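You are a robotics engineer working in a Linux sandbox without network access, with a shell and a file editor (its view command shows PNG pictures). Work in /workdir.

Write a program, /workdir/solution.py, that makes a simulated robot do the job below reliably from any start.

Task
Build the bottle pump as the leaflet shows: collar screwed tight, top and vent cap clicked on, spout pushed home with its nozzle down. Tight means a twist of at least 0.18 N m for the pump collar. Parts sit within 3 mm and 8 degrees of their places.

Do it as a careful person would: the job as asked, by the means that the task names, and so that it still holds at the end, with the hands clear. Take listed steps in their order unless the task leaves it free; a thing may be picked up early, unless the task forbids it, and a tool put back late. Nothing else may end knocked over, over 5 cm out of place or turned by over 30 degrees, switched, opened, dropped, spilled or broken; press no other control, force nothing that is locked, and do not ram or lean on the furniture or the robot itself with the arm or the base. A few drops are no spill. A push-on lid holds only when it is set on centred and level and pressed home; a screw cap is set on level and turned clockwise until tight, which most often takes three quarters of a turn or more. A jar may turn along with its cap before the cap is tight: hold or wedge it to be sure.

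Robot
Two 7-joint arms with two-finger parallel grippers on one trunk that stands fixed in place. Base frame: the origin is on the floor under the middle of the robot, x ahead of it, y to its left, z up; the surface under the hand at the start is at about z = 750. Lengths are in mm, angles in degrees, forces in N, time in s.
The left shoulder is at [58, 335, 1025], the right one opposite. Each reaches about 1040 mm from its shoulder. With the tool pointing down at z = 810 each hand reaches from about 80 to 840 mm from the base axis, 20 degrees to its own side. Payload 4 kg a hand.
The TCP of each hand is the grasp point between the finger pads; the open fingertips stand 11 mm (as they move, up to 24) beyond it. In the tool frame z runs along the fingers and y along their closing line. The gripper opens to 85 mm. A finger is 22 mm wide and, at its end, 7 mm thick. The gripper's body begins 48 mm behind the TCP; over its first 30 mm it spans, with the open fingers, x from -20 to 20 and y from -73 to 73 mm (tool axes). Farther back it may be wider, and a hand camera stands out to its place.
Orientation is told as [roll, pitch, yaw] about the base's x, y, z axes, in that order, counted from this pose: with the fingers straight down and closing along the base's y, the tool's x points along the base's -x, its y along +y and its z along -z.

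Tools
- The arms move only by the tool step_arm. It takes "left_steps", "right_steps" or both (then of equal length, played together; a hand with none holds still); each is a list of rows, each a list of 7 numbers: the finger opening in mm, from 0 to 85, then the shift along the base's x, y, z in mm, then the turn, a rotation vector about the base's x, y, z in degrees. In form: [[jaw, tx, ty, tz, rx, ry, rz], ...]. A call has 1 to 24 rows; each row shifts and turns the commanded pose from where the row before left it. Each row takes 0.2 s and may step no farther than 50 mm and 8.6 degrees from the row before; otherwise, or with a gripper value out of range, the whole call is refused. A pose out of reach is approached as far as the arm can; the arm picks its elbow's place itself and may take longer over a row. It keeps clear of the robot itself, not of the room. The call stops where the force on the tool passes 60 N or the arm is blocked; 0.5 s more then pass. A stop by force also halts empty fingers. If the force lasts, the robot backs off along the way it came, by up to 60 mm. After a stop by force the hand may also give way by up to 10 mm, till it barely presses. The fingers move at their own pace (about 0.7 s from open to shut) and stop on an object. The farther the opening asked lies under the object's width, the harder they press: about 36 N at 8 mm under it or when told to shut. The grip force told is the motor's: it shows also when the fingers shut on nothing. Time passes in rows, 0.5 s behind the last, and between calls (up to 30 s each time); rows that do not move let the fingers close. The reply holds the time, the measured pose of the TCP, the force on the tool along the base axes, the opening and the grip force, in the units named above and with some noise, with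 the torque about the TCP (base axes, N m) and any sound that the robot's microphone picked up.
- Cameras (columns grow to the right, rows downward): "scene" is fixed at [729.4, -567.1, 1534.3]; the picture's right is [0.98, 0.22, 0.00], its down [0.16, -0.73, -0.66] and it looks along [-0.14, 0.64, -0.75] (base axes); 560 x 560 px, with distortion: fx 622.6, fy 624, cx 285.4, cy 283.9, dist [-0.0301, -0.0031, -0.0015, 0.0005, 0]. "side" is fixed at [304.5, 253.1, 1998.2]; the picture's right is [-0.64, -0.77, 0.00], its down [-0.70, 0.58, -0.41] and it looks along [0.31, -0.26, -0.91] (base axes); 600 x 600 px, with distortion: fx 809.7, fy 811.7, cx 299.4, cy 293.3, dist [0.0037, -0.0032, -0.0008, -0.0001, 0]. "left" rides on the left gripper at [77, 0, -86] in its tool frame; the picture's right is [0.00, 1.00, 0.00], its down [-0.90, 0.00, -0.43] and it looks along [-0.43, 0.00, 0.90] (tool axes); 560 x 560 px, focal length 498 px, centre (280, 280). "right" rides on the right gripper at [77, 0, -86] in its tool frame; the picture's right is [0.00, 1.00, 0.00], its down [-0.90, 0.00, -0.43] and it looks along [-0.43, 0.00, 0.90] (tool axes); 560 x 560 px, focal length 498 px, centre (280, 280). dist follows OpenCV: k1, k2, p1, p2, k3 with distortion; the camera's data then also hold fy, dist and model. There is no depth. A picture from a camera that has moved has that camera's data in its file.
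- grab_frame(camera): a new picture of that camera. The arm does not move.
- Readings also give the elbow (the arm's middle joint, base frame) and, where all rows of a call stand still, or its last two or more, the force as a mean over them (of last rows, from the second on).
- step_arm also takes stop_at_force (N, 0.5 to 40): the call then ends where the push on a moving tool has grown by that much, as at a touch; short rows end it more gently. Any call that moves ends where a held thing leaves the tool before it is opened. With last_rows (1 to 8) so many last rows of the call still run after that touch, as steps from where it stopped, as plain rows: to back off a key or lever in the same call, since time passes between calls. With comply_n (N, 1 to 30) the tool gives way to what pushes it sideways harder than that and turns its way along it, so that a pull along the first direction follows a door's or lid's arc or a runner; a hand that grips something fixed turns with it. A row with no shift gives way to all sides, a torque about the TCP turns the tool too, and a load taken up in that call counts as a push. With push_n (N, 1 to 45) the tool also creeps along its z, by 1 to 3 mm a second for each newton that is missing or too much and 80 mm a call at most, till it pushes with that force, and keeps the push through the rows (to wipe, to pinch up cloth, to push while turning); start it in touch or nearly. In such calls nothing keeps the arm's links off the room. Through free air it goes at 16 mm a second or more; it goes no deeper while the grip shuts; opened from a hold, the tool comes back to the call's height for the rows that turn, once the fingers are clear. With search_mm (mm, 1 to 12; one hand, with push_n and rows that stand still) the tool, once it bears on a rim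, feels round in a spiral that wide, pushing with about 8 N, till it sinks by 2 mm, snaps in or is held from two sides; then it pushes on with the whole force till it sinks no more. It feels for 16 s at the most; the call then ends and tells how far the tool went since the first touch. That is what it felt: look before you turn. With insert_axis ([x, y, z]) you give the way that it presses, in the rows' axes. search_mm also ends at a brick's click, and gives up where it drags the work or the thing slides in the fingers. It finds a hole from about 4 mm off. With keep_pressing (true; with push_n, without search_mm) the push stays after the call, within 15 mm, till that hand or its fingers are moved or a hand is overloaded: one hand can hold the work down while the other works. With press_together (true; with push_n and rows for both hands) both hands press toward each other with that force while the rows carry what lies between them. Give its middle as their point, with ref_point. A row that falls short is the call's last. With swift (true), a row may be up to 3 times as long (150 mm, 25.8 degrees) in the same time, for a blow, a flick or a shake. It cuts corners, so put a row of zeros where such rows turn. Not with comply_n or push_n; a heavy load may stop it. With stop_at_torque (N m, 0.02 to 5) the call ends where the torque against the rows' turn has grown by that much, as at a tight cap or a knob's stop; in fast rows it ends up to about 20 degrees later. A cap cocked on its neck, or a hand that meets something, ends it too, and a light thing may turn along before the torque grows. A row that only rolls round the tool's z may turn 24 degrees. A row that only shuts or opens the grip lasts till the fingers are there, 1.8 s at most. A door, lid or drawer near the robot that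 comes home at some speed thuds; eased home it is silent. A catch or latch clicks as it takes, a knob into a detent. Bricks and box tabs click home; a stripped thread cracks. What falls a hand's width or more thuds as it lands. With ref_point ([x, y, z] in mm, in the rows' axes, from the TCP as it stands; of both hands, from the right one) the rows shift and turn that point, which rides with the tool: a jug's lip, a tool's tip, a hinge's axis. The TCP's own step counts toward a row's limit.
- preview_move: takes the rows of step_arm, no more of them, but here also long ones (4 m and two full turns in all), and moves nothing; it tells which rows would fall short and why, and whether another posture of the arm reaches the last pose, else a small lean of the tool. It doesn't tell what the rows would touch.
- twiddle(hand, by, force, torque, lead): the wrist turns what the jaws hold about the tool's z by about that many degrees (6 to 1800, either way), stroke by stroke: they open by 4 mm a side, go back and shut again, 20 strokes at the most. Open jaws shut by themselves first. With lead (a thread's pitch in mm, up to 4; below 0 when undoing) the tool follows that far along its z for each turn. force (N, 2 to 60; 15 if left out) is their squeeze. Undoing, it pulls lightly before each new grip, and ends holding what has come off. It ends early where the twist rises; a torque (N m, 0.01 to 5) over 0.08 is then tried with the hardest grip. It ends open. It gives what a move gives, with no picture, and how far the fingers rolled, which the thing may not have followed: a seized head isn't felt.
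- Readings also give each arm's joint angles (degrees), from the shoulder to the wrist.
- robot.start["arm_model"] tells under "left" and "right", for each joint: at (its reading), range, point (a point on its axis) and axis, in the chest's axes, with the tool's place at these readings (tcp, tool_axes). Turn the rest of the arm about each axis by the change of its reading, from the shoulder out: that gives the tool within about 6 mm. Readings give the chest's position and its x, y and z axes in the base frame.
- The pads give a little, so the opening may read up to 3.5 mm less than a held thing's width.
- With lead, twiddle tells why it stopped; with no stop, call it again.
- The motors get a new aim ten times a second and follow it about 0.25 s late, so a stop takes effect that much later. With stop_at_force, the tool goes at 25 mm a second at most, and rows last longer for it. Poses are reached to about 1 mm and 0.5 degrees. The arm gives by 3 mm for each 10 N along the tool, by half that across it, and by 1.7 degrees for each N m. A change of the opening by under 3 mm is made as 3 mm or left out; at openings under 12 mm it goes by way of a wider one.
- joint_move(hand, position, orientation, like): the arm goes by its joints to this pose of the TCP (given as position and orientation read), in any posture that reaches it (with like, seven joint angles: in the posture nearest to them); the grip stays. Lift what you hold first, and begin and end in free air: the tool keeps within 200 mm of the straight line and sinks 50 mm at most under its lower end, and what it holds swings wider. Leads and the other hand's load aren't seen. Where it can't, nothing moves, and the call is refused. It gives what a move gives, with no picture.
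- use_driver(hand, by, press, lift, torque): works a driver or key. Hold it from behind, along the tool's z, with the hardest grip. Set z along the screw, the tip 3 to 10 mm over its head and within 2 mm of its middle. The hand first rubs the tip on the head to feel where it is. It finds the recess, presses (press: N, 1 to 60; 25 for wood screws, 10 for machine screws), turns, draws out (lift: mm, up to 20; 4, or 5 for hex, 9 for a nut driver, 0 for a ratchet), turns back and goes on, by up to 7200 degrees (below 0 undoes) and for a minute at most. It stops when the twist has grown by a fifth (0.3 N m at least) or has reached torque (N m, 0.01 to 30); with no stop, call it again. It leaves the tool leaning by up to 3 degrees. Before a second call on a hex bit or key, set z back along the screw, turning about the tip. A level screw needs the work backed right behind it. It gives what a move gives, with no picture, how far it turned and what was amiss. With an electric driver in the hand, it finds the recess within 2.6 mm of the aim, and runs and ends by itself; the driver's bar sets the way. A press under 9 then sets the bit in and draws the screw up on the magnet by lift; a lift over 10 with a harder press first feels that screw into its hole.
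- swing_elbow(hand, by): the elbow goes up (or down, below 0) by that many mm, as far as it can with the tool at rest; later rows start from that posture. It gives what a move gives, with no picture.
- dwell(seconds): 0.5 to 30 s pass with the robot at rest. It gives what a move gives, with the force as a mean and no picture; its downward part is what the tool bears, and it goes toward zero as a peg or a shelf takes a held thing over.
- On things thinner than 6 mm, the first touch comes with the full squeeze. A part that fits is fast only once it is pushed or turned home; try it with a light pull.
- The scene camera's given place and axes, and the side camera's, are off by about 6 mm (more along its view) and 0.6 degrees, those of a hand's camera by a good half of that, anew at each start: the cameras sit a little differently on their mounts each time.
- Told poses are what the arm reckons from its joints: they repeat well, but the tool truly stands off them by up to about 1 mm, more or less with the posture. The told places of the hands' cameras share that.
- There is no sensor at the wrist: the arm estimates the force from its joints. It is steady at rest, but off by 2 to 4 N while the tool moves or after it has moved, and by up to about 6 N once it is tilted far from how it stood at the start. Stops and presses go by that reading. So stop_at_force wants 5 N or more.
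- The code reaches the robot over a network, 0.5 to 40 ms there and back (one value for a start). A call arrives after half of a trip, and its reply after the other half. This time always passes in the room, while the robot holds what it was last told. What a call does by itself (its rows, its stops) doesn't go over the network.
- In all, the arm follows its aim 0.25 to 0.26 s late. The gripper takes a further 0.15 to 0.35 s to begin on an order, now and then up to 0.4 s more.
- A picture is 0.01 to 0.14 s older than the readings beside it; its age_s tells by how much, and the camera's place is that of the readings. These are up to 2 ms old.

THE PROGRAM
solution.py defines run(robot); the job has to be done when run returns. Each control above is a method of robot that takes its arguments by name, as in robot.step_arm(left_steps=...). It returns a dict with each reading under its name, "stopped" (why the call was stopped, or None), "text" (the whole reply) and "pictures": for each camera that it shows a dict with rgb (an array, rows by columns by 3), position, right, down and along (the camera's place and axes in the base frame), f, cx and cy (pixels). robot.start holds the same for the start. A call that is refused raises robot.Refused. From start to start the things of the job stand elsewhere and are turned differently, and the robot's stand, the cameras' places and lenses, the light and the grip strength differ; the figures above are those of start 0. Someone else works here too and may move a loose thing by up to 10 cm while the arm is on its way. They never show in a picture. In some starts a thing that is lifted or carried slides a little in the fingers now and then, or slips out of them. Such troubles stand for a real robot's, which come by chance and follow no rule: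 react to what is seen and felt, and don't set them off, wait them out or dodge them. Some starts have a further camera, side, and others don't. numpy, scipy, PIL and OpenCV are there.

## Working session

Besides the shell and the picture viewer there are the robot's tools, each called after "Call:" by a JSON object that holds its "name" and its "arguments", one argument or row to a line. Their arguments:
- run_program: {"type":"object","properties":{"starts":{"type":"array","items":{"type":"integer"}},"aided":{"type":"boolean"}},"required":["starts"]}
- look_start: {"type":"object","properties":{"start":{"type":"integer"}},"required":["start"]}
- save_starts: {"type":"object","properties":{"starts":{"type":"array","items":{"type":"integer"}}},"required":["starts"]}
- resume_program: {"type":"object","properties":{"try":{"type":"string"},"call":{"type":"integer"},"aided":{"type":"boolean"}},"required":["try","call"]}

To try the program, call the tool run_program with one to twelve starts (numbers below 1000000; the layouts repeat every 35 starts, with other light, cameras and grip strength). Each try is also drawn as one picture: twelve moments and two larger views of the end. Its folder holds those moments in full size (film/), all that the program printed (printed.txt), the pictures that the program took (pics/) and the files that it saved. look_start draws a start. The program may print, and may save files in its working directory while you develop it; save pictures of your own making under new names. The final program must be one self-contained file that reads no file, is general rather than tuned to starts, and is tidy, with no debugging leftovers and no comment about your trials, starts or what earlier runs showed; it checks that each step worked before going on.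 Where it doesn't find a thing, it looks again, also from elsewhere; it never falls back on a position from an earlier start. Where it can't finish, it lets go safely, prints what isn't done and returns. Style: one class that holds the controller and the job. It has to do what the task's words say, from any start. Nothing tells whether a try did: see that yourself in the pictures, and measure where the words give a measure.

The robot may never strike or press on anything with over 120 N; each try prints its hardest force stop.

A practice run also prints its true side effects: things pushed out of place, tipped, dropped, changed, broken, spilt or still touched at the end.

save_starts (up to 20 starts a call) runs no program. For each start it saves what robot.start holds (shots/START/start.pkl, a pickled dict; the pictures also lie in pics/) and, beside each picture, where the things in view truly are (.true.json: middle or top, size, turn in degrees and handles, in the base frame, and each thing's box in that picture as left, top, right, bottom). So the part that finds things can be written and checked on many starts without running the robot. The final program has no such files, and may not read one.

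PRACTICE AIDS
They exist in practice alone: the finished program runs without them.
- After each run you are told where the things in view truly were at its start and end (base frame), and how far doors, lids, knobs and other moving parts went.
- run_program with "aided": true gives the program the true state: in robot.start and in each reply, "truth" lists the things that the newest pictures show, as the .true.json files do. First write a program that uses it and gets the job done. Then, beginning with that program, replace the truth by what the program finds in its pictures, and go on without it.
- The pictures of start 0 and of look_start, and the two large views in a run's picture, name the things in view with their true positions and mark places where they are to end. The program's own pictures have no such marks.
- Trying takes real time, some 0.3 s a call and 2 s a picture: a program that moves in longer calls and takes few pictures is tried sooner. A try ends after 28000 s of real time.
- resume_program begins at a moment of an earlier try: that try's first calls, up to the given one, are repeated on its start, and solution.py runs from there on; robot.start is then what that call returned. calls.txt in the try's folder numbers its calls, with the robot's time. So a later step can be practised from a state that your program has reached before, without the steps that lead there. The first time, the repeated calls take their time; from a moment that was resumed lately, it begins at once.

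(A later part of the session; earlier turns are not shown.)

```bash
cd /workdir; sed -n 1,450p src/e_ctrl.py
```

```text
# ------------------------------------------------------------ controller, job

HANDS = ("left", "right")
SIDE = {"left": 1, "right": -1}
OTHER = {"left": "right", "right": "left"}
TOWARD_RIGHT, TOWARD_LEFT = -95, 85
EASY_JOINTS = [0, 15, -10, 110, 5, 55, 0]
FOUND = 0.12
ATTEMPTS = 10


class PumpBuilder:
    """A step that goes wrong raises RuntimeError; persist() then takes stock and tries it again."""

    def __init__(self, robot):
        self.robot = robot
        self.state = robot.start
        self.troubles = (RuntimeError, robot.Refused)
        self.shoulder = {hand: np.array(robot.start["arm_model"][hand]["point"][1]) + robot.start["chest position"]
                         for hand in HANDS}
        self.opening = {hand: 85.0 for hand in HANDS}
        self.mount = {hand: pose() for hand in HANDS}
        self.places = {}        # things on the table, in the base frame
        self.fitted = {}        # parts on the pump, in the body's frame
        self.clicked = set()    # parts that were heard to snap on
        self.missing = set()    # parts that are not where they were last seen
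        self.strays = set()     # parts that have been missing, and may lie any way up
        self.load = None        # the part being carried: its hand, name and pose in the tool's frame
        self.steadying = False  # whether the right hand holds the pump
        self.choice = []        # the hand and pose chosen last
        self.unlucky = []       # choices that were followed by trouble
        self.heard = ""
        self.survey_views = []

    # ---- readings and plain moves

    def call(self, control, **arguments):
        reply = getattr(self.robot, control)(**arguments)
        self.state = {**self.state, "heard": "", **reply}
        self.heard += str(self.state["heard"])
        return reply.get("stopped")

    def tool(self, hand):
        R = Rotation.from_euler("xyz", self.state[hand + "_orientation"], degrees=True).as_matrix()
        return pose(self.state[hand + "_position"], R @ DOWN)

    def width(self, hand):
        return self.state[hand + "_gripper_width"]

    def force(self, hand):
        return np.array(self.state[hand + "_wrist_force"])

    def play(self, hand, steps, **options):
        """Runs (shift, turn) steps; returns why they were stopped, or None."""
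        rows = [[float(v) for v in (self.opening[hand], *shift, *rotation)] for shift, rotation in steps]
        stopped = None
        while rows and not stopped:
            stopped, rows = self.call("step_arm", **{hand + "_steps": rows[:24]}, **options), rows[24:]
        if self.load and self.width(self.load.hand) < PARTS[self.load.name].width - 4.5:
            lost, self.load = self.load, None
            self.places[lost.name] = self.tool(lost.hand) @ lost.pose
            self.missing.add(lost.name)
            raise RuntimeError(f"the {lost.name} has left the fingers")
        return stopped

    def carries(self, hand):
        return self.load is not None and self.load.hand == hand

    def rest(self, hand, rows=1):
        self.play(hand, [(np.zeros(3), np.zeros(3))] * rows)

    def jaws(self, hand, opening):
        self.opening[hand] = float(np.clip(opening, 0, 85))
        self.rest(hand)

    def open_if_empty(self, hand):
        if not self.carries(hand):
            self.opening[hand] = 85.0

    def is_at(self, hand, goal, mm, degrees):
        miss = inverse(self.tool(hand)) @ goal
        return np.linalg.norm(miss[:3, 3]) < mm and np.linalg.norm(turn_of(miss[:3, :3])) < degrees

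    def follow(self, hand, steps, goal):
        """Plays steps that lead to the goal, and sees that the hand gets there."""
        stopped = self.play(hand, steps)
        if stopped or not self.is_at(hand, goal, 6, 4):
            raise RuntimeError(f"the {hand} hand did not get to {goal[:3, 3].round()} ({stopped or 'out of reach'})")

    def glide(self, hand, goal, pace=40.0):
        self.follow(hand, steps_through([self.tool(hand), goal], pace), goal)

    def creep(self, hand, goal):
        """Moves slowly along the tool to the goal; tells whether it got there before it touched anything."""
        self.play(hand, steps_through([self.tool(hand), goal], 5), stop_at_force=8)
        return (goal[:3, 3] - self.tool(hand)[:3, 3]) @ goal[:3, 2] < 2.5

    def nudge(self, hand, shift, pace=40.0, **options):
        n = int(np.linalg.norm(shift) / pace) + 1
        return self.play(hand, [(np.asarray(shift, float) / n, np.zeros(3))] * n, **options)

    def settle(self, hand, goal, within=0.4):
        for _ in range(4):
            if not self.is_at(hand, goal, within, 0.5):
                self.glide(hand, goal)

    def can_play(self, hand, steps):
        """Asks the robot whether the arm can follow the steps."""
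        size = len(steps) // 24 + 1
        rows = []
        for k in range(0, len(steps), size):
            R = np.eye(3)
            for _, rotation in steps[k:k + size]:
                R = turn(rotation) @ R
            rows.append([float(v) for v in (self.opening[hand], *sum(s for s, _ in steps[k:k + size]), *turn_of(R))])
        return not rows or "fall short" not in self.robot.preview_move(**{hand + "_steps": rows})["text"]

    # ---- moves among the things

    def things(self):
        return {**self.places, **{name: self.places["body"] @ T for name, T in self.fitted.items() if "body" in self.places}}

    def cloud_without(self, name):
        return cloud_of({key: T for key, T in self.things().items() if key != name}, 3.0)

    def route(self, hand, *goals):
        """Steps over everything to the first goal, if the arm can follow them and go on to the other goals.

        The hand turns the way that does not wind the wrist up. A part is carried slowly, and no higher than need be.
        """
        start, goal, loaded = self.tool(hand), goals[0], self.carries(hand)
        sweep = wrap(bearing(goal[:3, 3] - self.shoulder[hand]) - bearing(start[:3, 3] - self.shoulder[hand]))
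        long_way = abs(self.winding(hand, start) + tilt_and_twist(start, goal)[1] + sweep - self.winding(hand, goal)) > 180
        poses = self.raised(hand, between(start, goal, 29, long_way), loaded and "body" not in self.missing)
        steps = steps_through([start, *poses, goal], 16 if loaded else 40)
        return steps if self.can_play(hand, steps + steps_through(list(goals))) else None

    def raised(self, hand, poses, low=False):
        carried = hand_points(self.opening[hand])
        if self.carries(hand):
            carried = np.vstack([carried, apply(self.load.pose, surface(self.load.name, 6)[0])])
        return lifted(poses, carried, cloud_of(self.things(), 4.0), low)

    def travel(self, hand, *goals):
        """Goes over everything to the first of the goals that the arm can reach."""
        for goal in goals:
            steps = self.route(hand, goal)
            if steps is not None:
                return self.follow(hand, steps, goal)
        raise RuntimeError(f"the {hand} arm has no way to where it is needed")

    def parked(self, hand):
        return pose((350, 380 * SIDE[hand], 1000), tool_axes(180))

    def park(self, hand):
        if not self.is_at(hand, self.parked(hand), 10, 10):
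            self.open_if_empty(hand)
            self.travel(hand, self.parked(hand))

    def unwind(self, hand):
        """Parks an arm by its joints, in a posture that leaves each of them room to turn."""
        easy = np.abs(np.array(self.state[hand + "_joint angles"]) - EASY_JOINTS).max() < 60
        if not (easy and self.is_at(hand, self.parked(hand), 10, 10)):
            self.nudge(hand, Z * max(TABLE + 250 - self.tool(hand)[2, 3], 0))
            with suppress(self.robot.Refused):
                self.call("joint_move", hand=hand, position=self.parked(hand)[:3, 3].tolist(), orientation=[0, 0, 180], like=EASY_JOINTS)

    def make_room(self, hand):
        """Takes the other arm out of the way."""
        if hand == "right":
            self.unsteady()
        if not self.steadying:
            self.park(OTHER[hand])

    def within_reach(self, hand, T):
        return NEAREST < np.linalg.norm(T[:3, 3] - WRIST * T[:3, 2] - self.shoulder[hand]) < REACH

    def winding(self, hand, T):
        """How far a tool pose twists the wrist from its middle."""
        easy = swing(-Z, T[:3, 2]) @ tool_axes(bearing(T[:3, 3] - self.shoulder[hand]) + 180)
        return turn_of(easy.T @ T[:3, :3])[2]

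    def strain(self, hand, T):
        """How awkward a tool pose is for the arm; infinite if out of reach, or if the forearm would sweep low over the pump."""
        twist, wrist = abs(self.winding(hand, T)), apply(T, -WRIST * Z)
        crossing = wrist[2] < TABLE + 250 and SIDE[hand] * wrist[1] < 110
        reached = self.within_reach(hand, T) and self.within_reach(hand, shifted(T, 50 * (Z - T[:3, 2])))
        return (twist / 100) ** 2 if twist < 150 and reached and not crossing else np.inf

    def choose(self, name, options, width, margin, wanted=5.0, least=0.8):
        """The (cost, hand, tool pose) option that best combines a low cost, an easy posture and room for the hand.

        The hand needs room both shut to the width and opened by the margin. Choices that ended in trouble cost more.
        """
        def alike(hand, T, choices):
            return sum(hand == other and np.abs(T - U)[:3, :3].max() < 0.3 and np.abs(T - U).max() < 25 for other, U in choices)

        queue = [(cost + self.strain(hand, T) + 2 * alike(hand, T, self.unlucky), k, None) for k, (cost, hand, T) in enumerate(options)]
        heapify(queue)
        everything, others = cloud_of(self.things(), 3.0), self.cloud_without(name)
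        refused = []
        while queue and queue[0][0] < np.inf and len(refused) < 8:
            cost, k, gap = heappop(queue)
            _, hand, T = options[k]
            if alike(hand, T, refused):
                continue
            if gap is None:
                gap = min(clearance(T, width + margin, everything), clearance(T, width, others))
                if gap > least and clearance(T, width + 3, everything) > 0:
                    heappush(queue, (cost + 1.2 * max(wanted - gap, 0), k, gap))
                continue
            self.make_room(hand)
            if self.route(hand, T @ pose(-50 * Z), T) is not None:
                note("choose", hand, "cost %.1f gap %.1f yaw %.0f tilt %.0f" % (cost, gap, bearing(-T[:3, 0]), angle(T[:3, 2], -Z)))
                self.choice = [(hand, T)]
                return hand, T
            refused.append((hand, T))
        return None, None

    # ---- looking

    def look(self, hand):
        self.rest(hand)
        self.call("grab_frame", camera=hand)
        return make_view(self.state["pictures"][hand], self.mount[hand], self.tool(hand), self.width(hand))

    def view_from_above(self, hand, x, y, height, ahead=0.0):
        """Looks down from over (x, y), or from as near to that as the arm reaches, at a point that far ahead of it."""
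        outward = unit((np.array([x, y, 0]) - self.shoulder[hand]) * [1, 1, 0])
        eyes = [np.array([x, y, TABLE + height]) - back * outward for back in sorted(range(-200, 500, 40), key=abs)]
        goals = [camera_pose(eye, swing(-Z, (x + ahead, y, TABLE) - eye) @ tool_axes(180 - 90 * SIDE[hand], 25.5), 0) for eye in eyes]
        self.open_if_empty(hand)
        self.travel(hand, *[goal for goal in goals if self.within_reach(hand, goal)][:6])
        view = self.look(hand)
        if self.carries(hand):
            points = surface(self.load.name)[0]
            view.blockers.append(([box(points.min(0), points.max(0), "dark")], view.tool @ self.load.pose))
        return view

    def survey(self):
        """Looks over the table and notes the furniture and the parts."""
        self.unwind("right")
        self.unwind("left")
        self.survey_views = [self.view_from_above("left", 620, y, 450, ahead)
                             for y, ahead in ((420, -20), (290, 70), (160, -20), (30, 70), (-100, 0))]
        self.places.update(find_furniture(self.survey_views))
        for name in PARTS:
            merit, T = find_part(self.survey_views, make_grid(*WORKSPACE, 2.5), name, attitudes(name), taken_by(self.places, name))
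            note("survey", name, merit, T=T)
            if merit > FOUND:
                self.places[name] = T
        self.missing = set(PARTS) - set(self.places)

    def search(self, name, decoys=()):
        """Finds a missing part: around its last place, then all over the table from both sides, but not at the decoys."""
        self.missing.add(name)
        self.strays.add(name)
        self.unsteady()
        rounds = [("left", [(x, y, 430) for y in (460, 240, 20)]) for x in (680, 400)]
        rounds += [("right", [(x, y, 430) for y in (20, -200, -420)]) for x in (680, 400)]
        if name in self.places:
            x, y = apply(self.places[name], middle(name))[:2]
            hand = self.load.hand if self.load else "left" if y > -60 else "right"
            rounds.insert(0, (hand, [(x, y + 60, 380), (x, y - 60, 380)]))
        others, extras = (self.places, self.fittings()) if name == "body" else (self.things(), ())
        for hand, stations in rounds:
            self.make_room(hand)
            views = [self.view_from_above(hand, *station) for station in stations]
            spots = np.array(stations)[:, :2]
            grid = make_grid(spots.min(0) - 260, spots.max(0) + 260, 2.5)
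            merit, T = find_stray(views, grid, name, np.vstack([taken_by(others, name), *decoys]), extras)
            note("search", name, merit, T=T)
            if merit > FOUND:
                self.places[name] = upright(T) if name == "body" and stands(T) else T
                self.missing.remove(name)
                return
        raise RuntimeError(f"the {name} is nowhere to be seen")

    def fittings(self, without=None):
        """The solids of the parts on the pump, in the body's frame."""
        return [Record(**{**vars(solid), "frame": T @ solid.frame})
                for name, T in self.fitted.items() for solid in SHAPES[name] if name not in ("spring", without)]

    def locate_pump(self, view, without=None):
        """Finds the pump near its last place, leaving a doubtful part out of account."""
        blockers = [(SHAPES[without], self.places["body"] @ self.fitted[without])] if without in self.fitted else []
        if self.load:
            blockers.append((SHAPES[self.load.name], view.tool @ self.load.pose))
        shape = SHAPES["body"] + self.fittings(without)
        T, support = fit([view], shape, self.places["body"], [4, 4, 0, 0, 0, 4], blockers=blockers)
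        note("pump", "body", support, T=T)
        if support < 0.42 or not stands(T):
            self.missing.add("body")
            raise RuntimeError("the pump is not where it stood")
        self.places["body"] = T

    def locate_load(self, view):
        """Finds how the part sits in the fingers, where it may have swivelled or slid; if by much, it counts as fallen."""
        name, before, axes = self.load.name, view.tool @ self.load.pose, view.tool[:3, :3]
        tips, tilt = apply(view.tool, Z * fingertip(PARTS[name].width)), 1 if name == "spring" else 4
        (T, support), slid = (fit_part([view], name, before, [1.5, 1, slide, 1, tilt, 1], axes, tips) for slide in (0.4, 5))
        if abs((slid[0] - before)[:3, 3] @ axes[:, 2]) > (3.5 if name == "spring" else 2) and slid[1] > support + 0.01:
            T, support = slid
        if support < 0.42:
            guesses = [moved(shifted(before, axes[:, 2] * slide), np.r_[0, 0, 0, 0, swivel, 0], axes, tips)
                       for slide, swivel in product((2, 10, 18), (-36, -18, 0, 18, 36))]
            far = max((fit_part([view], name, guess, [3, 1, 4, 1, 8, 1], axes, tips) for guess in guesses), key=lambda pair: pair[1])
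            if far[1] > support + 0.1:
                T, support = far
        if name in self.strays and name in TWO_ENDED:
            reverse = fit_part([view], name, flipped(name, T), [1.5, 1, 2, 1, 4, 1], axes, tips)
            note("reverse", name, support, reverse[1])
            if reverse[1] > support + 0.05:
                T, support = reverse
        note("load", name, support, (inverse(view.tool) @ T - self.load.pose)[:3, 3].round(1), T=T)
        if support > 0.25:
            self.load.pose = inverse(view.tool) @ T
            axis = 0 if name == "spout" else 2
            self.load.fallen |= angle(T[:3, axis], before[:3, axis]) > 15

    def sight_on_pump(self, name, T, back=0):
        """Looks down on the pump; returns the pose near T at which a part is seen there, or None."""
        hand = "left" if self.steadying else min(HANDS, key=lambda side: np.linalg.norm(self.tool(side)[:3, 3] - T[:3, 3]))
        self.make_room(hand)
        self.opening[hand] = 85.0
        R = tool_axes(bearing(-self.tool(hand)[:3, 0]))
        self.travel(hand, pose(np.r_[T[:2, 3], self.pump_top() + 42] - back * R[:, 0], R))
        view, on_body = self.look(hand), inverse(self.places["body"]) @ T
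        self.locate_pump(view, without=name)
        body = self.places["body"]
        T, pump = body @ on_body, [(SHAPES["body"] + self.fittings(name), body)]
        T, support = fit_part([view], name, T, [0.6, 0.6, 2.5, 2, 2, 0], np.eye(3), T[:3, 3], pump)
        merit = np.sqrt(colour_share(view, name, T, pump)) * support ** 2
        note("seat", name, support, merit, (inverse(body @ on_body) @ T)[:3, 3].round(1), round(angle(T[:3, 2], Z)), T=T)
        return T if merit > FOUND else None

    def pump_top(self):
        return cloud_of({name: T for name, T in self.things().items() if name == "body" or name in self.fitted})[:, 2].max()

    def calibrate(self, hand):
        """Learns how the hand's camera sits from four views of the body."""
        self.make_room(hand)
        self.opening[hand] = 85.0
        body, views = self.places["body"], []
        for yaw, lean, distance in ((90, 0, 190), (180, 25, 260), (240, -25, 200), (270, 0, 190)):
            R = tool_axes(bearing(body[:3, 3] - self.shoulder[hand]) + yaw, lean)
            self.travel(hand, camera_pose(body[:3, 3] + Z * 80, R, distance))
            views.append(self.look(hand))
        mount, body, support = fit_mount(views, SHAPES["body"], body)
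        note("mount", "body", support, mount[:3, 3].round(1), turn_of(mount[:3, :3]).round(2), T=body)
        if support < 0.45:
            self.missing.add("body")
            raise RuntimeError("the body did not stand still for the camera")
        self.mount[hand], self.places["body"] = self.mount[hand] @ mount, body
        if hand == "left":
            for view in self.survey_views:
                view.camera = view.camera @ mount
            self.places.update(find_furniture(self.survey_views))
            for name in set(PARTS) & set(self.places) - {"body"}:
                self.places[name] = refine(self.survey_views, name, self.places[name])[0]

    # ---- picking and laying down

    def plan_grasp(self, name, hands, target=None):
        """The hand, its pose and its opening for taking a part; the jaws open less where there is little room."""
        T = self.places[name]
        grasps = spout_grasps(T) if name == "spout" else standing_grasps(name, T) if stands(T) else fallen_grasps(name, T)
        toll = 8 if name in ("spout", "vent cap") else 0.5
        options = [(cost + toll * (hand == "right"), hand, G) for cost, G in grasps for hand in hands]
        if target is not None and stands(T):
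            options = [(cost + self.strain(hand, target @ inverse(T) @ G), hand, G) for cost, hand, G in options]
        for limit, (margin, least, graze) in product((FUTILE, np.inf), ((23, 3, 0), (11, 2, 0), (7, 0.5, 1.5))[name != "body":]):
            raised = [(cost, hand, shifted(G, Z * graze)) for cost, hand, G in options if cost < limit]
            hand, goal = self.choose(name, raised, PARTS[name].width, margin, least=least)
            if hand:
                return hand, shifted(goal, -Z * graze), float(PARTS[name].width + margin)
        if name in self.strays and apply(T, surface(name)[0])[:, 2].min() < TABLE + 20:
            self.push_clear(name)
        self.missing.add(name)
        raise RuntimeError(f"there is no way to take hold of the {name}")

    def push_clear(self, name):
        """Slides a part away from whatever leaves the fingers no room to take it."""
        options = [(cost, hand, T @ pose(R=turn(Z * twist))) for cost, T in pushes(name, self.places[name], self.cloud_without(name))
                   for hand in HANDS for twist in (0, 90, 180, 270)]
        hand, goal = self.choose(name, options, 0, 0, wanted=3)
        if hand:
            self.opening[hand] = 0.0
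            self.travel(hand, shifted(goal, Z * 40))
            if self.creep(hand, goal):
                way = unit((apply(self.places[name], middle(name)) - goal[:3, 3]) * [1, 1, 0])
                self.nudge(hand, way * 45, 3, stop_at_force=10)
                self.nudge(hand, -way * 5)
            self.nudge(hand, Z * 60)

    def sightings(self, hand, name, stations, finder):
        """Looks at a part from each station (a list of tool poses that would do); tells whether it stayed where it was seen."""
        taken = taken_by(self.places if name == "body" else self.things(), name)
        self.opening[hand], views = 85.0, []
        for station in stations:
            self.travel(hand, *station)
            views.append(self.look(hand))
            last = self.places[name]
            merit, T = finder(views, last, taken)
            note("inspect", name, merit, T=T)
            if merit < FOUND:
                self.missing.add(name)
                return False
            self.places[name] = T
        self.places[name] = settled(views, name, T, self.places.get("tray"))
        note("both", name, T=self.places[name])
        first, second = (apply(U, middle(name)) for U in (last, T))
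        return np.linalg.norm(np.cross(second - first, unit(first - views[0].camera[:3, 3]))) < 6

    def inspect(self, name, target):
        """Two close looks on the way to a grasp; returns the hand that took them if the part is there."""
        hand, goal, _ = self.plan_grasp(name, HANDS, target)
        rise = (apply(self.places[name], surface(name)[0])[:, 2].max() - goal[2, 3] + 36) / -goal[2, 2]
        aside = 50 * np.sign((self.shoulder[hand] - goal[:3, 3]) @ goal[:3, 1])
        stations = [[goal @ pose((0, aside * share, -rise - 55 * share)) for share in shares] for shares in ((1, 0.6, 0.3), (0,))]
        return self.sightings(hand, name, stations, lambda views, T, taken: find_again(views[-1:], name, T, taken)) and [hand]

    def inspect_stray(self, name):
        """Looks from straight above and aslant at a part that may lie any way up; returns the hands if it is there."""
        points, centre = apply(self.places[name], surface(name, 8.0)[0]), apply(self.places[name], middle(name))
        others = [(SHAPES[key], T) for key, T in self.things().items() if key not in (name, "tray")]
        hand = "left" if centre[1] > -60 else "right"
        self.make_room(hand)
        self.opening[hand] = 85.0

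        def station(lean):
            distance = 135 + np.ptp(surface(name)[0], axis=0).max()
            poses = [self.raised(hand, [camera_pose(centre, tool_axes(yaw, lean), distance)])[0] for yaw in range(0, 360, 30)]
            return sorted(poses, key=lambda T: self.strain(hand, T) + T[2, 3] / 30 + 8 * hidden(points, apply(T, EYE), others).mean())

        def finder(views, T, taken):
            return find_stray(views, grid_around(name, T), name, taken, self.fittings() if name == "body" else (), close=True)

        return self.sightings(hand, name, [station(25), station(-10)], finder) and HANDS

    def pick(self, name, target=None):
        """Takes a part with the hand that suits it, and that can bring it to the target pose if there is one."""
        decoys = []
        for _ in range(5):
            if name in self.missing:
                self.search(name, decoys[1:])
            hands = self.inspect_stray(name) if name in self.strays else self.inspect(name, target)
            if hands:
                return self.grasp(name, *self.plan_grasp(name, hands, target))
            if name in self.missing:
```

```bash
cd /workdir; sed -n 451,900p src/e_ctrl.py; cat src/z_run.py
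```

```text
                decoys.append(apply(self.places[name], surface(name)[0]))
        raise RuntimeError(f"the {name} does not stay where it is seen")

    def grasp(self, name, hand, goal, opening):
        spec, T = PARTS[name], self.places[name]
        over = goal @ pose(-Z * (apply(T, surface(name)[0])[:, 2].max() - goal[2, 3] + 30) / -goal[2, 2])
        self.opening[hand] = opening
        self.travel(hand, over)
        self.settle(hand, over, 0.7)
        if self.creep(hand, goal):
            self.jaws(hand, spec.width - 8)
        note("grip", name, self.width(hand), self.state[hand + "_gripper_force"], "short %.1f" % ((goal[:3, 3] - self.tool(hand)[:3, 3]) @ goal[:3, 2]))
        if not -3.5 < self.width(hand) - spec.width < (1.6 if stands(T) or name == "spout" else 3):
            self.let_go(hand)
            self.missing.add(name)
            raise RuntimeError(f"the fingers missed the {name}")
        self.load = Record(hand=hand, name=name, pose=inverse(self.tool(hand)) @ T, fallen=name != "spout" and not stands(T))
        self.load.pose[1, 3] -= (inverse(self.tool(hand)) @ goal @ pose(Z * fingertip(spec.width)))[1, 3]
        del self.places[name]
        self.nudge(hand, 10 * (Z - goal[:3, 2]), 10)

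    def let_go(self, hand, back=45):
        self.load = None
        self.jaws(hand, self.width(hand) + 11)
        self.nudge(hand, -self.tool(hand)[:3, 2] * back)

    def free_spots(self, centres, radius):
        """Those of the centres that have that much free table around them, else the freest."""
        points = cloud_of(self.things(), 4.0)[:, :2]
        rooms = [np.linalg.norm(points - centre, axis=1).min(initial=radius) for centre in centres]
        return [centre for centre, room in zip(centres, rooms) if room >= max(rooms)]

    def lay_down(self, spots, ways):
        """Sets the carried part on the table at one of the spots, in one of the (cost, attitude) ways."""
        hand, name = self.load.hand, self.load.name
        options = [(cost + 3 * drop, hand, shifted(resting(name, R, spot), Z * drop) @ inverse(self.load.pose))
                   for (cost, R), spot, drop in product(ways, spots, (0, 3, 8))]
        _, goal = self.choose(name, options, PARTS[name].width, 11, least=0)
        if goal is None:
            raise RuntimeError(f"there is no place to set the {name} down")
        self.travel(hand, shifted(goal, Z * 10))
        self.set_down()

    def set_down(self):
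        """Lowers the carried part till the table bears it, and lets go."""
        hand, name = self.load.hand, self.load.name
        for _ in range(2):
            gap = apply(self.tool(hand) @ self.load.pose, surface(name)[0])[:, 2].min() - TABLE
            if gap > 2:
                self.nudge(hand, -Z * (gap + 8), 3, stop_at_force=7)
        T = self.tool(hand) @ self.load.pose
        note("laid", name, (apply(T, surface(name)[0])[:, 2].min() - TABLE).round(1), truth=name)
        self.places[name] = upright(T) if name == "body" and stands(T) else resting(name, T[:3, :3], apply(T, middle(name))[:2])
        if name != "spout" and not stands(T):
            self.strays.add(name)
        self.let_go(hand)

    def lay_aside(self):
        """Puts the carried part where the left hand can take it in comfort, upright if it can be brought so."""
        name, held = self.load.name, self.load.pose
        spots = self.free_spots([np.array([x, y]) for y in (230, 280, 180, -180) for x in (430, 400, 370)], 85)[:4]
        if name == "spout":
            R = (self.tool(self.load.hand) @ held)[:3, :3]
            R = turn(-Z * bearing(R[:, 0])) @ R
            ways = [(abs(wrap(yaw + 135)) / 45, turn(Z * yaw) @ swing(R[:, 0], X) @ R) for yaw in range(0, 360, 45)]
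        else:
            ways = [(0, turn(Z * yaw) @ pitched(held, 0)) for yaw in range(0, 360, 30)]
            ways += [(abs(pitch) / 3, turn(Z * yaw) @ pitched(held, pitch)) for yaw in (75, 105, 255, 285) for pitch in (90, -90, 180)]
        self.lay_down(spots, ways)

    def take(self, name, target=None):
        """Picks a part up as it stands; one that has fallen over is first stood up again."""
        for _ in range(5):
            if not self.load:
                self.pick(name, target)
            if not self.load.fallen:
                return self.load.hand
            self.locate_load(self.look(self.load.hand))
            self.lay_aside()
        raise RuntimeError(f"the {name} does not stay upright")

    # ---- the steadying hand

    def steady(self, end):
        """The right hand holds the body by its outlet (end 1) or by the shelf opposite (end -1)."""
        if self.steadying:
            return
        body = self.places["body"]
        out = body[:3, 0] * end
        goal = grip_pose(body[:3, 3] + out * 33 + Z * (55 if end > 0 else 50), tool_axes(bearing(out), 70), 18)
        self.opening["right"] = 45.0
        self.travel("right", shifted(goal, out * 50))
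        self.steadying = True
        if self.creep("right", goal):
            self.jaws("right", 0)
        note("steady", self.width("right"), self.state["right_joint angles"])
        if not 13 < self.width("right") < 23:
            self.missing.add("body")
            raise RuntimeError("the right hand missed the pump")

    def unsteady(self):
        if self.steadying:
            self.jaws("right", 45)
            self.steadying = False
            self.nudge("right", -self.tool("right")[:3, 2] * 60)
            self.park("right")

    # ---- the steps of the job

    def stand_body(self, heading):
        """Stands the body on the free table between the arms, its outlet toward the heading."""
        self.take("body", pose((420, 0, TABLE), turn(Z * heading)))
        spots = self.free_spots([np.array([x, y]) for y in (0, -30, 30) for x in (430, 410, 390, 370, 350)], 85)
        self.lay_down(spots[:1], [(0, turn(Z * heading))])

    def over_seat(self, rise):
        """The tool pose, near the present one, that holds the carried part upright this far over its seat."""
        R, held = self.tool(self.load.hand)[:3, :3], self.load.pose
        R = swing(R @ held[:3, 2], Z) @ R
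        return pose(apply(self.places["body"], PARTS[self.load.name].seat) + Z * rise - R @ held[:3, 3], R)

    def fetch(self, name):
        """Takes a part so that it can go onto the pump; returns the hand and its pose with the part in place."""
        for _ in range(3):
            hand = self.take(name)
            body, held = self.places["body"], self.load.pose
            if name == "spout":
                homes = [body @ OUTLET @ pose(-PLUG * X, turn(X * roll)) @ inverse(held) for roll in range(0, 360, 5)]
                options = [(angle(T[:3, 2], -Z) / 5, hand, T) for T in homes if held[0, 0] > 0]
            else:
                seats = [body @ pose(PARTS[name].seat, turn(Z * yaw)) @ inverse(held) for yaw in range(0, 360, 10)]
                options = [((name == "vent cap") * angle(T[:3, 0], body[:3, 0]) / 20, hand, T) for T in seats]
            if hand == "left" or name not in ("spout", "vent cap"):
                _, goal = self.choose(name, options, PARTS[name].width, 8, wanted=3)
                if goal is not None:
                    return hand, goal
            self.lay_aside()
        raise RuntimeError(f"the {name} cannot be held the right way")

    def aim(self, hand):
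        """Looks at the carried part and at the pump beside it."""
        view = self.look(hand)
        self.locate_load(view)
        self.locate_pump(view)
        if self.load.fallen:
            raise RuntimeError(f"the {self.load.name} has swivelled in the fingers")

    def put_on(self, name):
        """Puts a round part on its seat and sees that it stays there; one that sits askew is taken off again."""
        seat = PARTS[name].seat
        if name in self.missing and name in self.places and self.beside_seat(name, self.places[name]) < 20:
            self.retake(name, self.sight_on_pump(name, self.places["body"] @ pose(seat)))
        if name not in self.fitted:
            self.lower_onto_seat(name)
        self.check_seat(name)

    def beside_seat(self, name, T):
        return np.linalg.norm((apply(T, middle(name)) - apply(self.places["body"], PARTS[name].seat))[:2])

    def retake(self, name, T):
        """Grips a part that was seen at T on the pump; if it was not seen, it has to be searched for."""
        self.places[name] = self.places["body"] @ pose(PARTS[name].seat) if T is None else T
        self.fitted.pop(name, None)
        self.missing.add(name)
        if T is not None:
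            self.grasp(name, *self.plan_grasp(name, ["left"] if self.steadying else HANDS))
            self.missing.remove(name)

    def lower_onto_seat(self, name):
        """Aims, and lowers a part till it bears; if it catches on a rim, tries again a little to the side."""
        spec = PARTS[name]
        hand, goal = self.fetch(name)
        rise = self.pump_top() - TABLE - spec.seat[2] + 6
        aside = -unit(goal[:3, 0] * [1, 1, 0]) * (24 + 0.6 * spec.width) - (self.places["body"][:3, :3] @ spec.seat) * [1, 1, 0]
        lookout = shifted(goal, aside + Z * (rise + 18))
        for attempt in range(6):
            self.travel(hand, lookout)
            self.aim(hand)
            if name == "vent cap" and not self.steadying:
                self.steady(1)
                self.aim(hand)
            offset = turn(Z * 144 * attempt) @ X * 1.3 * (attempt > 0)
            self.glide(hand, shifted(self.over_seat(rise + 12), offset), 16)
            drop = 12 if name == "vent cap" else rise
            self.glide(hand, shifted(self.over_seat(drop), offset), 16)
            self.settle(hand, shifted(self.over_seat(drop), offset))
            self.heard = ""
            borne = self.nudge(hand, -Z * (drop + 6 + spec.press / 2), 3, stop_at_force=spec.press)
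            T = inverse(self.places["body"]) @ self.tool(hand) @ self.load.pose
            gap = T[2, 3] - spec.seat[2]
            note("down", name, "gap %.1f" % gap, self.heard, self.force(hand), truth=name)
            if "snap" in self.heard:
                self.clicked.add(name)
            if name in self.clicked or (borne and gap < spec.slack):
                self.fitted[name] = pose(spec.seat, turn(Z * bearing(T[:3, 0])))
                return self.let_go(hand)
            self.nudge(hand, Z * (drop - gap), 16)
        self.lay_aside()
        raise RuntimeError(f"the {name} does not go down onto its seat")

    def check_seat(self, name):
        """Looks, from two places if need be, whether a part sits level and fully down."""
        for back in (0, 45):
            T = self.sight_on_pump(name, self.places["body"] @ self.fitted[name], back)
            if T is not None:
                down = T[2, 3] - TABLE - self.fitted[name][2, 3] < (9 if name == "spring" else 4)
                if name in self.clicked or (down and self.beside_seat(name, T) < 3 and angle(T[:3, 2], Z) < 8):
                    return
        self.clicked.discard(name)
        self.retake(name, T)
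        raise RuntimeError(f"the {name} does not sit on its seat")

    def twists(self):
        """The twist about the pump's axis that the two hands feel, as a mean."""
        self.rest("left", 5)
        felt = [self.state[hand + "_moment"][2] + np.cross(self.tool(hand)[:3, 3] - self.places["body"][:3, 3], self.force(hand))[2] / 1000
                for hand in HANDS]
        return np.array(felt)

    def screw_collar(self):
        """Turns the collar down stroke by stroke until both hands feel that it is tight."""
        spec, hand = PARTS["collar"], "left"
        self.make_room(hand)
        self.opening[hand] = 85.0
        first = bearing(self.places["body"][:3, 0]) + 205

        def grip(height, yaw):
            return grip_pose(self.places["body"][:3, 3] + Z * (height + 6), tool_axes(yaw), spec.width)

        self.travel(hand, grip(165, first))
        self.locate_pump(self.look(hand))
        self.steady(-1)
        self.locate_pump(self.look(hand))
        self.opening[hand] = spec.width + 11
        self.glide(hand, grip(self.fitted["collar"][2, 3] + 20, first))
        if not self.creep(hand, grip(self.fitted["collar"][2, 3], first)):
            self.nudge(hand, Z * 70)
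            raise RuntimeError("the fingers do not pass over the collar")
        for _ in range(18):
            height = self.fitted["collar"][2, 3]
            self.settle(hand, grip(height, first))
            slack = self.twists()
            self.jaws(hand, spec.width - 8)
            if abs(self.width(hand) - spec.width) > 3:
                self.let_go(hand, 70)
                raise RuntimeError("the fingers missed the collar")
            turned = 0
            for _ in range(6):
                sink = -Z * PITCH * 5 / 360 * (height > SCREWED)
                stopped = self.play(hand, [(sink, -Z * 5)] * round((120 - turned) / 5), stop_at_torque=0.6)
                if stopped:
                    self.play(hand, [(np.zeros(3), -Z * 2)] * 3)
                felt = (self.twists() - slack) * [1, -1]
                turned = (first - bearing(-self.tool(hand)[:3, 0]) + 30) % 360 - 30
                note("stroke", round(turned), bool(stopped), felt.round(2), "h %.1f" % height, truth="collar")
                if felt.min() > 0.25 and felt.mean() > 0.35 and height < SCREWED + 4:
                    self.fitted["collar"][2, 3] = SCREWED
                    self.let_go(hand, 70)
                    return self.check_collar()
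                if turned > 115 or not stopped:
                    break
            self.fitted["collar"][2, 3] = max(height - PITCH * turned / 360, SCREWED)
            self.jaws(hand, spec.width + 11)
        self.nudge(hand, Z * 85)
        raise RuntimeError("the collar does not get tight")

    def check_collar(self):
        T = self.sight_on_pump("collar", self.places["body"] @ self.fitted["collar"])
        if T is not None and T[2, 3] - TABLE > SCREWED + 3:
            self.fitted["collar"][2, 3] = T[2, 3] - TABLE
            raise RuntimeError("the collar is not all the way down")

    def outlet(self):
        return self.places["body"] @ OUTLET

    def plug_in_spout(self):
        """Slides the spout most of the way into the outlet, whichever way its nozzle points."""
        hand, home = self.fetch("spout")

        def holding(depth):
            held, mouth = self.load.pose, self.outlet()
            R = swing(home[:3, :3] @ held[:3, 0], mouth[:3, 0]) @ home[:3, :3]
            return pose(apply(mouth, -depth * X) - R @ held[:3, 3], R)

        for attempt in range(6):
            self.travel(hand, camera_pose(apply(self.places["body"], (20, 55, 60)), home[:3, :3], 240))
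            self.aim(hand)
            if not self.steadying:
                self.steady(-1)
                self.aim(hand)
            self.travel(hand, holding(-30))
            self.locate_load(self.look(hand))
            mouth = self.outlet()
            offset = mouth[:3, :3] @ turn(X * 137 * attempt) @ Z * 0.8 * np.sqrt(attempt)
            self.settle(hand, shifted(holding(-4), offset))
            self.nudge(hand, -mouth[:3, 0] * 22, 3, stop_at_force=10)
            T = inverse(mouth) @ self.tool(hand) @ self.load.pose
            note("plug", T[:3, 3].round(1), self.force(hand))
            if T[0, 3] < -14:
                self.fitted["spout"] = OUTLET @ pose(T[0, 3] * X, swing(T[:3, 0], X) @ T[:3, :3])
                self.load = None
                self.jaws(hand, 30)
                return
            self.glide(hand, holding(-30))
        raise RuntimeError("the spout does not enter the outlet")

    def on_spout(self, roll):
        """The left hand's pose across the plugged-in spout, rolled about it."""
        T = self.outlet() @ pose((self.fitted["spout"][0, 3] - OUTLET[0, 3] + 58) * X, turn(X * roll))
        return T @ grip_pose(-7 * Z, tool_axes(180), PARTS["spout"].width)

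    def check_spout(self):
        """Looks at the spout in the outlet; returns its depth and the turn of its nozzle from straight down."""
        self.opening["left"] = 50.0
        self.glide("left", shifted(self.on_spout(0), Z * 25))
        view, spout = self.look("left"), self.fitted["spout"]
        self.locate_pump(view, without="spout")
        del self.fitted["spout"]
        body = self.places["body"]
        pump = [(SHAPES["body"] + self.fittings(), body)]
        fits = [fit([view], SHAPES["spout"], body @ spout @ pose(R=turn(X * roll)), [4, 0.5, 0.5, 12, 2, 1.5], body[:3, :3], (20, 0, 0), pump)
                for roll in range(0, 360, 30)]
        T, support = max(fits, key=lambda pair: pair[1])
        if support < 0.35:
            self.places["spout"] = T
            self.missing.add("spout")
            raise RuntimeError("the spout is not in the outlet")
        T = inverse(self.outlet()) @ T
        roll = turn_of(swing(T[:3, 0], X) @ T[:3, :3])[0]
        note("spout", "spout", support, T[:3, 3].round(1), "roll %.1f" % roll, T=self.outlet() @ T)
        self.fitted["spout"] = OUTLET @ pose(T[0, 3] * X, turn(X * roll))
        return -T[0, 3], roll

    def bear(self, idle, wanted, limit):
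        """Moves the left hand along the outlet, by limit at most, till the right one feels the wanted pull (N)."""
        axis, gone = self.outlet()[:3, 0], 0.0
        for _ in range(16):
            missing = wanted - (self.force("right") - idle) @ axis
            step = np.clip(0.7 * missing, -5, 5)
            gone += step
            note("bear", wanted, missing, gone)
            if abs(missing) < 1 or abs(gone) > limit:
                break
            self.play("left", [(axis * step, np.zeros(3))] + [(np.zeros(3), np.zeros(3))] * 3)
        return abs(missing) < 1

    def push_spout_home(self):
        """Plugs the spout in, rolls its nozzle down, pushes it home and tries it with a light pull."""
        if "spout" not in self.fitted:
            self.plug_in_spout()
        else:
            self.travel("left", shifted(self.on_spout(0), Z * 25))
            self.check_spout()
            self.steady(-1)
        hand, fast = "left", False
        for _ in range(10):
            depth, roll = self.check_spout()
            if fast and abs(roll) < 5 and depth > PLUG - 2:
                return
            low, high = (next((side * lean for lean in (35, 22, 10)
                               if self.can_play(hand, steps_through([self.tool(hand), self.on_spout(side * lean)]))), 0) for side in (-1, 1))
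            stroke = np.clip(roll, low - high, high - low)
            start = np.clip(stroke, low, high)
            self.opening[hand] = 26.0
            self.glide(hand, shifted(self.on_spout(start), -self.on_spout(start)[:3, 2] * 20))
            self.glide(hand, self.on_spout(start), 10)
            self.jaws(hand, 3)
            if abs(self.width(hand) - PARTS["spout"].width) > 3:
                self.let_go(hand)
                raise RuntimeError("the fingers missed the spout")
            if abs(stroke) > 2:
                self.play(hand, steps_through([self.on_spout(start - stroke * k) for k in np.linspace(0, 1, 12)]))
                self.fitted["spout"] = self.fitted["spout"] @ pose(R=turn(-X * stroke))
            if abs(roll) < 6:
                self.rest(hand, 3)
                idle = self.force("right")
                fast = all(self.bear(idle, pull, limit) for pull, limit in ((-15, 40), (0, 30), (5, 12)))
                self.bear(idle, -12, 35)
                self.bear(idle, 0, 25)
                self.fitted["spout"][0, 3] = OUTLET[0, 3] - PLUG
            self.jaws(hand, 26)
            self.nudge(hand, -self.tool(hand)[:3, 2] * 20)
        raise RuntimeError("the spout does not hold with its nozzle down")

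    # ---- the whole job

    def persist(self, step, *arguments):
        self.choice, self.unlucky = [], []
        for attempt in range(ATTEMPTS):
            try:
                if attempt and attempt % 3 == 0:
                    self.withdraw()
                if attempt:
                    self.unsteady()
                if "body" in self.missing:
                    self.search("body")
                return step(*arguments)
            except self.troubles as trouble:
                note("TROUBLE", trouble, picture=True)
                self.unlucky, self.choice = self.unlucky + self.choice, []
                if attempt == ATTEMPTS - 1:
                    raise

    def build(self):
        steps = [("survey the table", self.survey),
                 ("stand the body between the arms", self.stand_body, TOWARD_RIGHT),
                 ("set up the left camera", self.calibrate, "left"),
                 ("set up the right camera", self.calibrate, "right"),
                 ("click the vent cap on", self.put_on, "vent cap"),
                 ("let go of the pump", self.unsteady),
                 ("turn the body round", self.stand_body, TOWARD_LEFT),
                 ("put the valve in", self.put_on, "valve"),
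                 ("put the spring in", self.put_on, "spring"),
                 ("put the spring cap on", self.put_on, "spring cap"),
                 ("put the bellows on", self.put_on, "bellows"),
                 ("put the collar on", self.put_on, "collar"),
                 ("screw the collar tight", self.screw_collar),
                 ("click the top on", self.put_on, "top"),
                 ("push the spout home, nozzle down", self.push_spout_home)]
        for k, (title, *step) in enumerate(steps):
            try:
                note("STEP", title)
                self.persist(*step)
            except self.troubles as trouble:
                print(f"Stopped because {trouble}. Not done: {'; '.join(s[0] for s in steps[k:])}.")
                break
        else:
            print("The pump is built.")
        self.withdraw()
        if self.load:
            with suppress(*self.troubles):
                self.set_down()
            self.withdraw()

    def withdraw(self):
        """Lays down whatever is held and takes both hands up and away."""
        with suppress(*self.troubles):
            if self.load and "body" not in self.missing:
                self.lay_aside()
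        for hand in HANDS:
            with suppress(*self.troubles):
                if hand == "right":
                    self.unsteady()
                self.park(hand)
            with suppress(*self.troubles):
                self.unwind(hand)
def run(robot):
    PumpBuilder(robot).build()
```

```bash
cd /workdir; cat devrun.py mkx3.py fake.py dv.py sb_e.py sb_list.py ed.py lg
```

```text
import pickle,time,sys
np.set_printoptions(suppress=True,linewidth=200)
_S=None; _LOG=[]; DROPS={}
def TN(name): return name if name in('vent cap','spring cap') else 'pump '+name
def note(*a,T=None,truth=None,picture=False):
    s=_S; out=[f'{x:.2f}' if isinstance(x,(float,np.floating)) else str(x) for x in a]
    if T is not None and TN(a[1]) in s.tr:
        t=s.tr[TN(a[1])]; out.append('err %s tilt %.0f/%d'%((apply(T,middle(a[1]))-t['centre']).round(1),angle(T[:3,2],Z),t['tilt']))
    elif T is not None: out.append('at %s tilt %.0f'%(apply(T,middle(a[1])).round(),angle(T[:3,2],Z)))
    if truth and TN(truth) in s.tr: out.append(str((s.tr[TN(truth)]['foot_top_z'],s.tr[TN(truth)]['yaw'])))
    line=f"[{s.ncall} p{s.npic} {s.state['time_s']:.0f}s] "+' '.join(out)
    open('log.txt','a').write(line+'\n')
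    if a[0] in('TROUBLE','HEARD'): print(line[:150])
class Dev(PumpBuilder):
    def __init__(s,robot):
        super().__init__(robot); s.tr={k['name']:k for k in robot.start.get('truth') or []}; s.ncall=0; s.npic=0; s.held=set(); s.drops=None
    def call(s,control,**a):
        r=super().call(control,**a); s.ncall+=1
        if s.load: s.held.add(TN(s.load.name))
        for k in s.state.get('truth') or []:
            o=s.tr.get(k['name']); s.tr[k['name']]=k
            if o and not(s.load and TN(s.load.name)==k['name']) and k['name'] not in map(TN,s.fitted):
                d=np.array(k['centre'])-o['centre']
                if np.linalg.norm(d)>4 and k['name'] not in s.held: note('   MOVED',k['name'],d.round(),'to',np.round(k['centre']),'tilt',k['tilt'],'yaw',o['yaw'],k['yaw'])
                s.held.discard(k['name'])
        if r: note('   stop',r[:110])
        if s.state.get('heard'): note('   heard',s.state['heard'])
        return r
    def can_play(s,h,steps):
        ok=super().can_play(h,steps); s.ncall+=bool(steps)
        if not ok: note('   no route',h)
        return ok
    def survey(s):
        super().survey()
        if 'leaflet' in s.places and 'pump leaflet' in s.tr: note('leaflet',(apply(s.places['leaflet'],[0,96.5,0])[:2]-s.tr['pump leaflet']['centre'][:2]).round())
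        else: note('leaflet','leaflet' in s.places,s.tr.get('pump leaflet',{}).get('centre'))
    def look(s,hand):
        v=super().look(hand); s.npic+=1
        p=dict(s.state['pictures'][hand]); p['rgb']=cv2.imencode('.png',p['rgb'])[1]
        pickle.dump(dict(p=p,hand=hand,l={k:x for k,x in s.state.items() if k!='pictures'},tr=s.tr,mount=s.mount,places=s.places,fitted=s.fitted,load=s.load and vars(s.load)),open(f'p{s.npic:03d}.pkl','wb'))
        return v
def run(robot):
    global _S
    _S=Dev(robot); t=time.time(); _S.build(); print('calls',_S.ncall,'pics',_S.npic,'real %.0f cpu %.0f'%(time.time()-t,time.process_time()))
import sys
from util import *
keys={tuple(np.round(load(n)['left_position'][:2]).astype(int).tolist()):n for n in map(int,sys.argv[1:])}
open('x3.py','w').write('SAB=%r\n'%keys+'''
class Sab(Dev):
    def __init__(s,robot,n):
        super().__init__(robot); s.done=set(); s.rng=np.random.default_rng(n+SEED); s.n=n
    def drop(s,name):
        if name in s.done: return
        s.done.add(name); note('SABOTAGE',name)
        try:
            hand=s.take(name); T=s.tool(hand); goals=[]
            for k in range(40):
                p=T[:3,3]+(np.array([430,0,0])-T[:3,3])*[1,1,0]*s.rng.uniform(0,.6)
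                tilt={'body':35,'spout':20,'collar':70,'top':70,'spring cap':70}.get(name,50)
                G=s.raised(hand,[pose(p,turn(turn(Z*s.rng.uniform(0,360))@X*tilt)@T[:3,:3])])[0]
                if s.strain(hand,G)<9 and G[2,3]<TABLE+(150 if name=='body' else 100): goals.append(G)
            s.travel(hand,*goals[:6])
            s.places[name]=s.tool(hand)@s.load.pose; s.load=None; s.missing.add(name); s.jaws(hand,85); s.rest(hand,3)
        finally: note('SABOTAGE over')
    def put_on(s,name):
        s.drop(name); return super().put_on(name)
    def stand_body(s,h):
        if h==TOWARD_LEFT and s.n%2 and 'body' not in s.done: s.drop('body'); raise RuntimeError('dropped')
        return super().stand_body(h)
    def push_spout_home(s):
        s.drop('spout'); return super().push_spout_home()
SEED=0
def run(robot):
    global _S
    n=next((n for k,n in SAB.items() if np.abs(np.array(robot.start['left_position'][:2])-k).max()<1.5),None)
    _S=Dev(robot) if n is None else Sab(robot,n); t=time.time(); _S.build(); print('sab',n,'calls',_S.ncall,'pics',_S.npic,'real %.0f cpu %.0f'%(time.time()-t,time.process_time()))
''')
from dv import *
exec(open('/workdir/src/e_ctrl.py').read())
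def note(*a,**k): pass
class F(PumpBuilder):
    def __init__(s,v):
        s.places=dict(v.places); s.fitted=dict(v.fitted); s.load=Record(**v.load) if v.load else None; s.missing=set(); s.strays=set(); s.steadying=False
        s.shoulder={'left':np.array([58,335,1025.]),'right':np.array([58,-335,1025.])}
        s.state=dict(v.l); s.opening={'left':85.,'right':85.}; s.tools={}
    def tool(s,h): return s.tools.get(h, super().tool(h))
    def make_room(s,h): pass
    def can_play(s,h,steps): return True
from ds import *
def D(run,start,k):
    d=pk(glob.glob(f'/workdir/runs/*{run}_start{start}')[0]+f'/p{k:03d}.pkl'); p=d['p']; p['rgb']=cv2.imdecode(p['rgb'],1); h=d['hand']
    v=make_view(p,d['mount'][h],toolpose(d['l'],h),d['l'][h+'_gripper_width']); v.rgb=p['rgb']; v.l=d['l']; v.t=d['tr']; v.places=d['places']; v.fitted=d['fitted']; v.load=d['load']; v.hand=h
    return v
def pumpshape(fitted):
    shape=list(SHAPES['body'])
    for name,T in fitted.items(): shape+=[Record(**{**vars(s),'frame':T@s.frame}) for s in SHAPES[name] if name!='spring']
    return shape
def full(v,size=560,pump=True):
    it=[]
    if pump and 'body' in v.places: it.append((pumpshape(v.fitted),v.places['body']))
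    if v.load: it.append((SHAPES[v.load['name']],v.tool@v.load['pose']))
    try: return overlay(v,it,size/560,560,(280,280),7)
    except Exception: return cv2.resize(br(v.rgb),(size,size))
from sb_c import *
import sys
def one2(c):
    cv2.setNumThreads(1)
    views,name,things,extras,grid,ctr,vis=setup(c)
    m,T=find_stray(views,grid,name,taken_by(things,name),extras,c["kind"]=="inspect")
    d,a=label(c,T)
    return '%s %s %d %s %s tilt %d vis %d: merit %.2f (was %.2f) d %.0f a %.0f %s'%(c['kind'],c['run'],c['st'],c['pics'],name,c['t']['tilt'],vis,m,c['merit'],d,a,'' if (d<7 and a<30 and m>.12) or (not vis and m<.12) else '<<<')
if __name__=='__main__':
    L=[c for c in cases if eval(sys.argv[1])]
    with Pool(2) as p:
        for s in p.imap(one2,L): print(s,flush=True)
from dv import *
import re,os
cases=[]
for d in sorted(glob.glob('/workdir/runs/0[23][0-9]_start*')):
    if not os.path.exists(d+'/log.txt') or not os.path.exists(d+'/p001.pkl'): continue
    run,st=os.path.basename(d).split('_start'); last=0; prev=None; seen={}
    for line in open(d+'/log.txt'):
        m=re.match(r'\[\d+ p(\d+) \d+s\] (\w+) (.*)',line)
        if not m: continue
        k=int(m.group(1))
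        if m.group(2) in('search','inspect'):
            name=re.match(r'[a-z ]+',m.group(3)).group(0).strip()
            if m.group(2)=='search': pics=list(range(last+1,k+1))[-3:]
            else: pics=[k-1,k] if prev==('inspect',name,k-1) and not second else [k]
            second=len(pics)==2 and m.group(2)=='inspect'
            prev=(m.group(2),name,k)
            try: dd=pk(f'{d}/p{k:03d}.pkl'); t=dd['tr'][name if name in('vent cap','spring cap') else 'pump '+name]
            except Exception as e: last=k; continue
            if not pics or 'mount' not in dd: last=k; continue
            merit=float(m.group(3)[len(name):].split()[0])
            if m.group(2)=='search' or t['tilt']>20 and name!='spout':
                key=(m.group(2),name,tuple(np.round(np.array(t['centre'])/4)),len(pics),tuple(np.round(dd['p']['position'],-1)))
                if key not in seen:
                    seen[key]=1; cases.append(dict(run=run,st=int(st),kind=m.group(2),name=name,pics=pics,t=t,merit=merit))
        last=k
pickle.dump(cases,open('sb.pkl','wb'))
from collections import Counter
print(len(cases)); print(sorted(Counter((c['name'],c['kind'],'up' if c['t']['tilt']<35 else 'side' if c['t']['tilt']<135 else 'head') for c in cases).items()))
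print(Counter(c['run'] for c in cases))
import re
class Ed:
    def __init__(s,p): s.p='/workdir/src/'+p; s.s=open(s.p).read()
    def rep(s,a,b):
        assert s.s.count(a)==1,(s.s.count(a),a)
        s.s=s.s.replace(a,b)
    def method(s,name,new):
        m=re.search(r'    def '+name+r'\(.*?(?=\n    def |\n    # ----|\Z)',s.s,re.S); assert m,name
        s.s=s.s[:m.start()]+(new.rstrip('\n')+'\n' if new else '')+s.s[m.end()+(not new):]
    def func(s,name,new):
        m=re.search(r'^def '+name+r'\(.*?(?=\n\n\n|\n*\Z)',s.s,re.S|re.M); assert m,name
        s.s=s.s[:m.start()]+new.rstrip('\n')+s.s[m.end():]
    def save(s): open(s.p,'w').write(s.s)
#!/bin/bash
# lg run start [from-pattern] : condensed log
f=$(ls -d /workdir/runs/*$1_start$2)/log.txt
sed -n "/${3:-STEP}/,/${4:-ZZZZ}/p" $f | grep -v -e 'no route' -e 'changed by as much' -e 'heard snap' -e 'torque grew' | sed 's/ \+/ /g; s/\[ /[/g' | cut -c1-150
```

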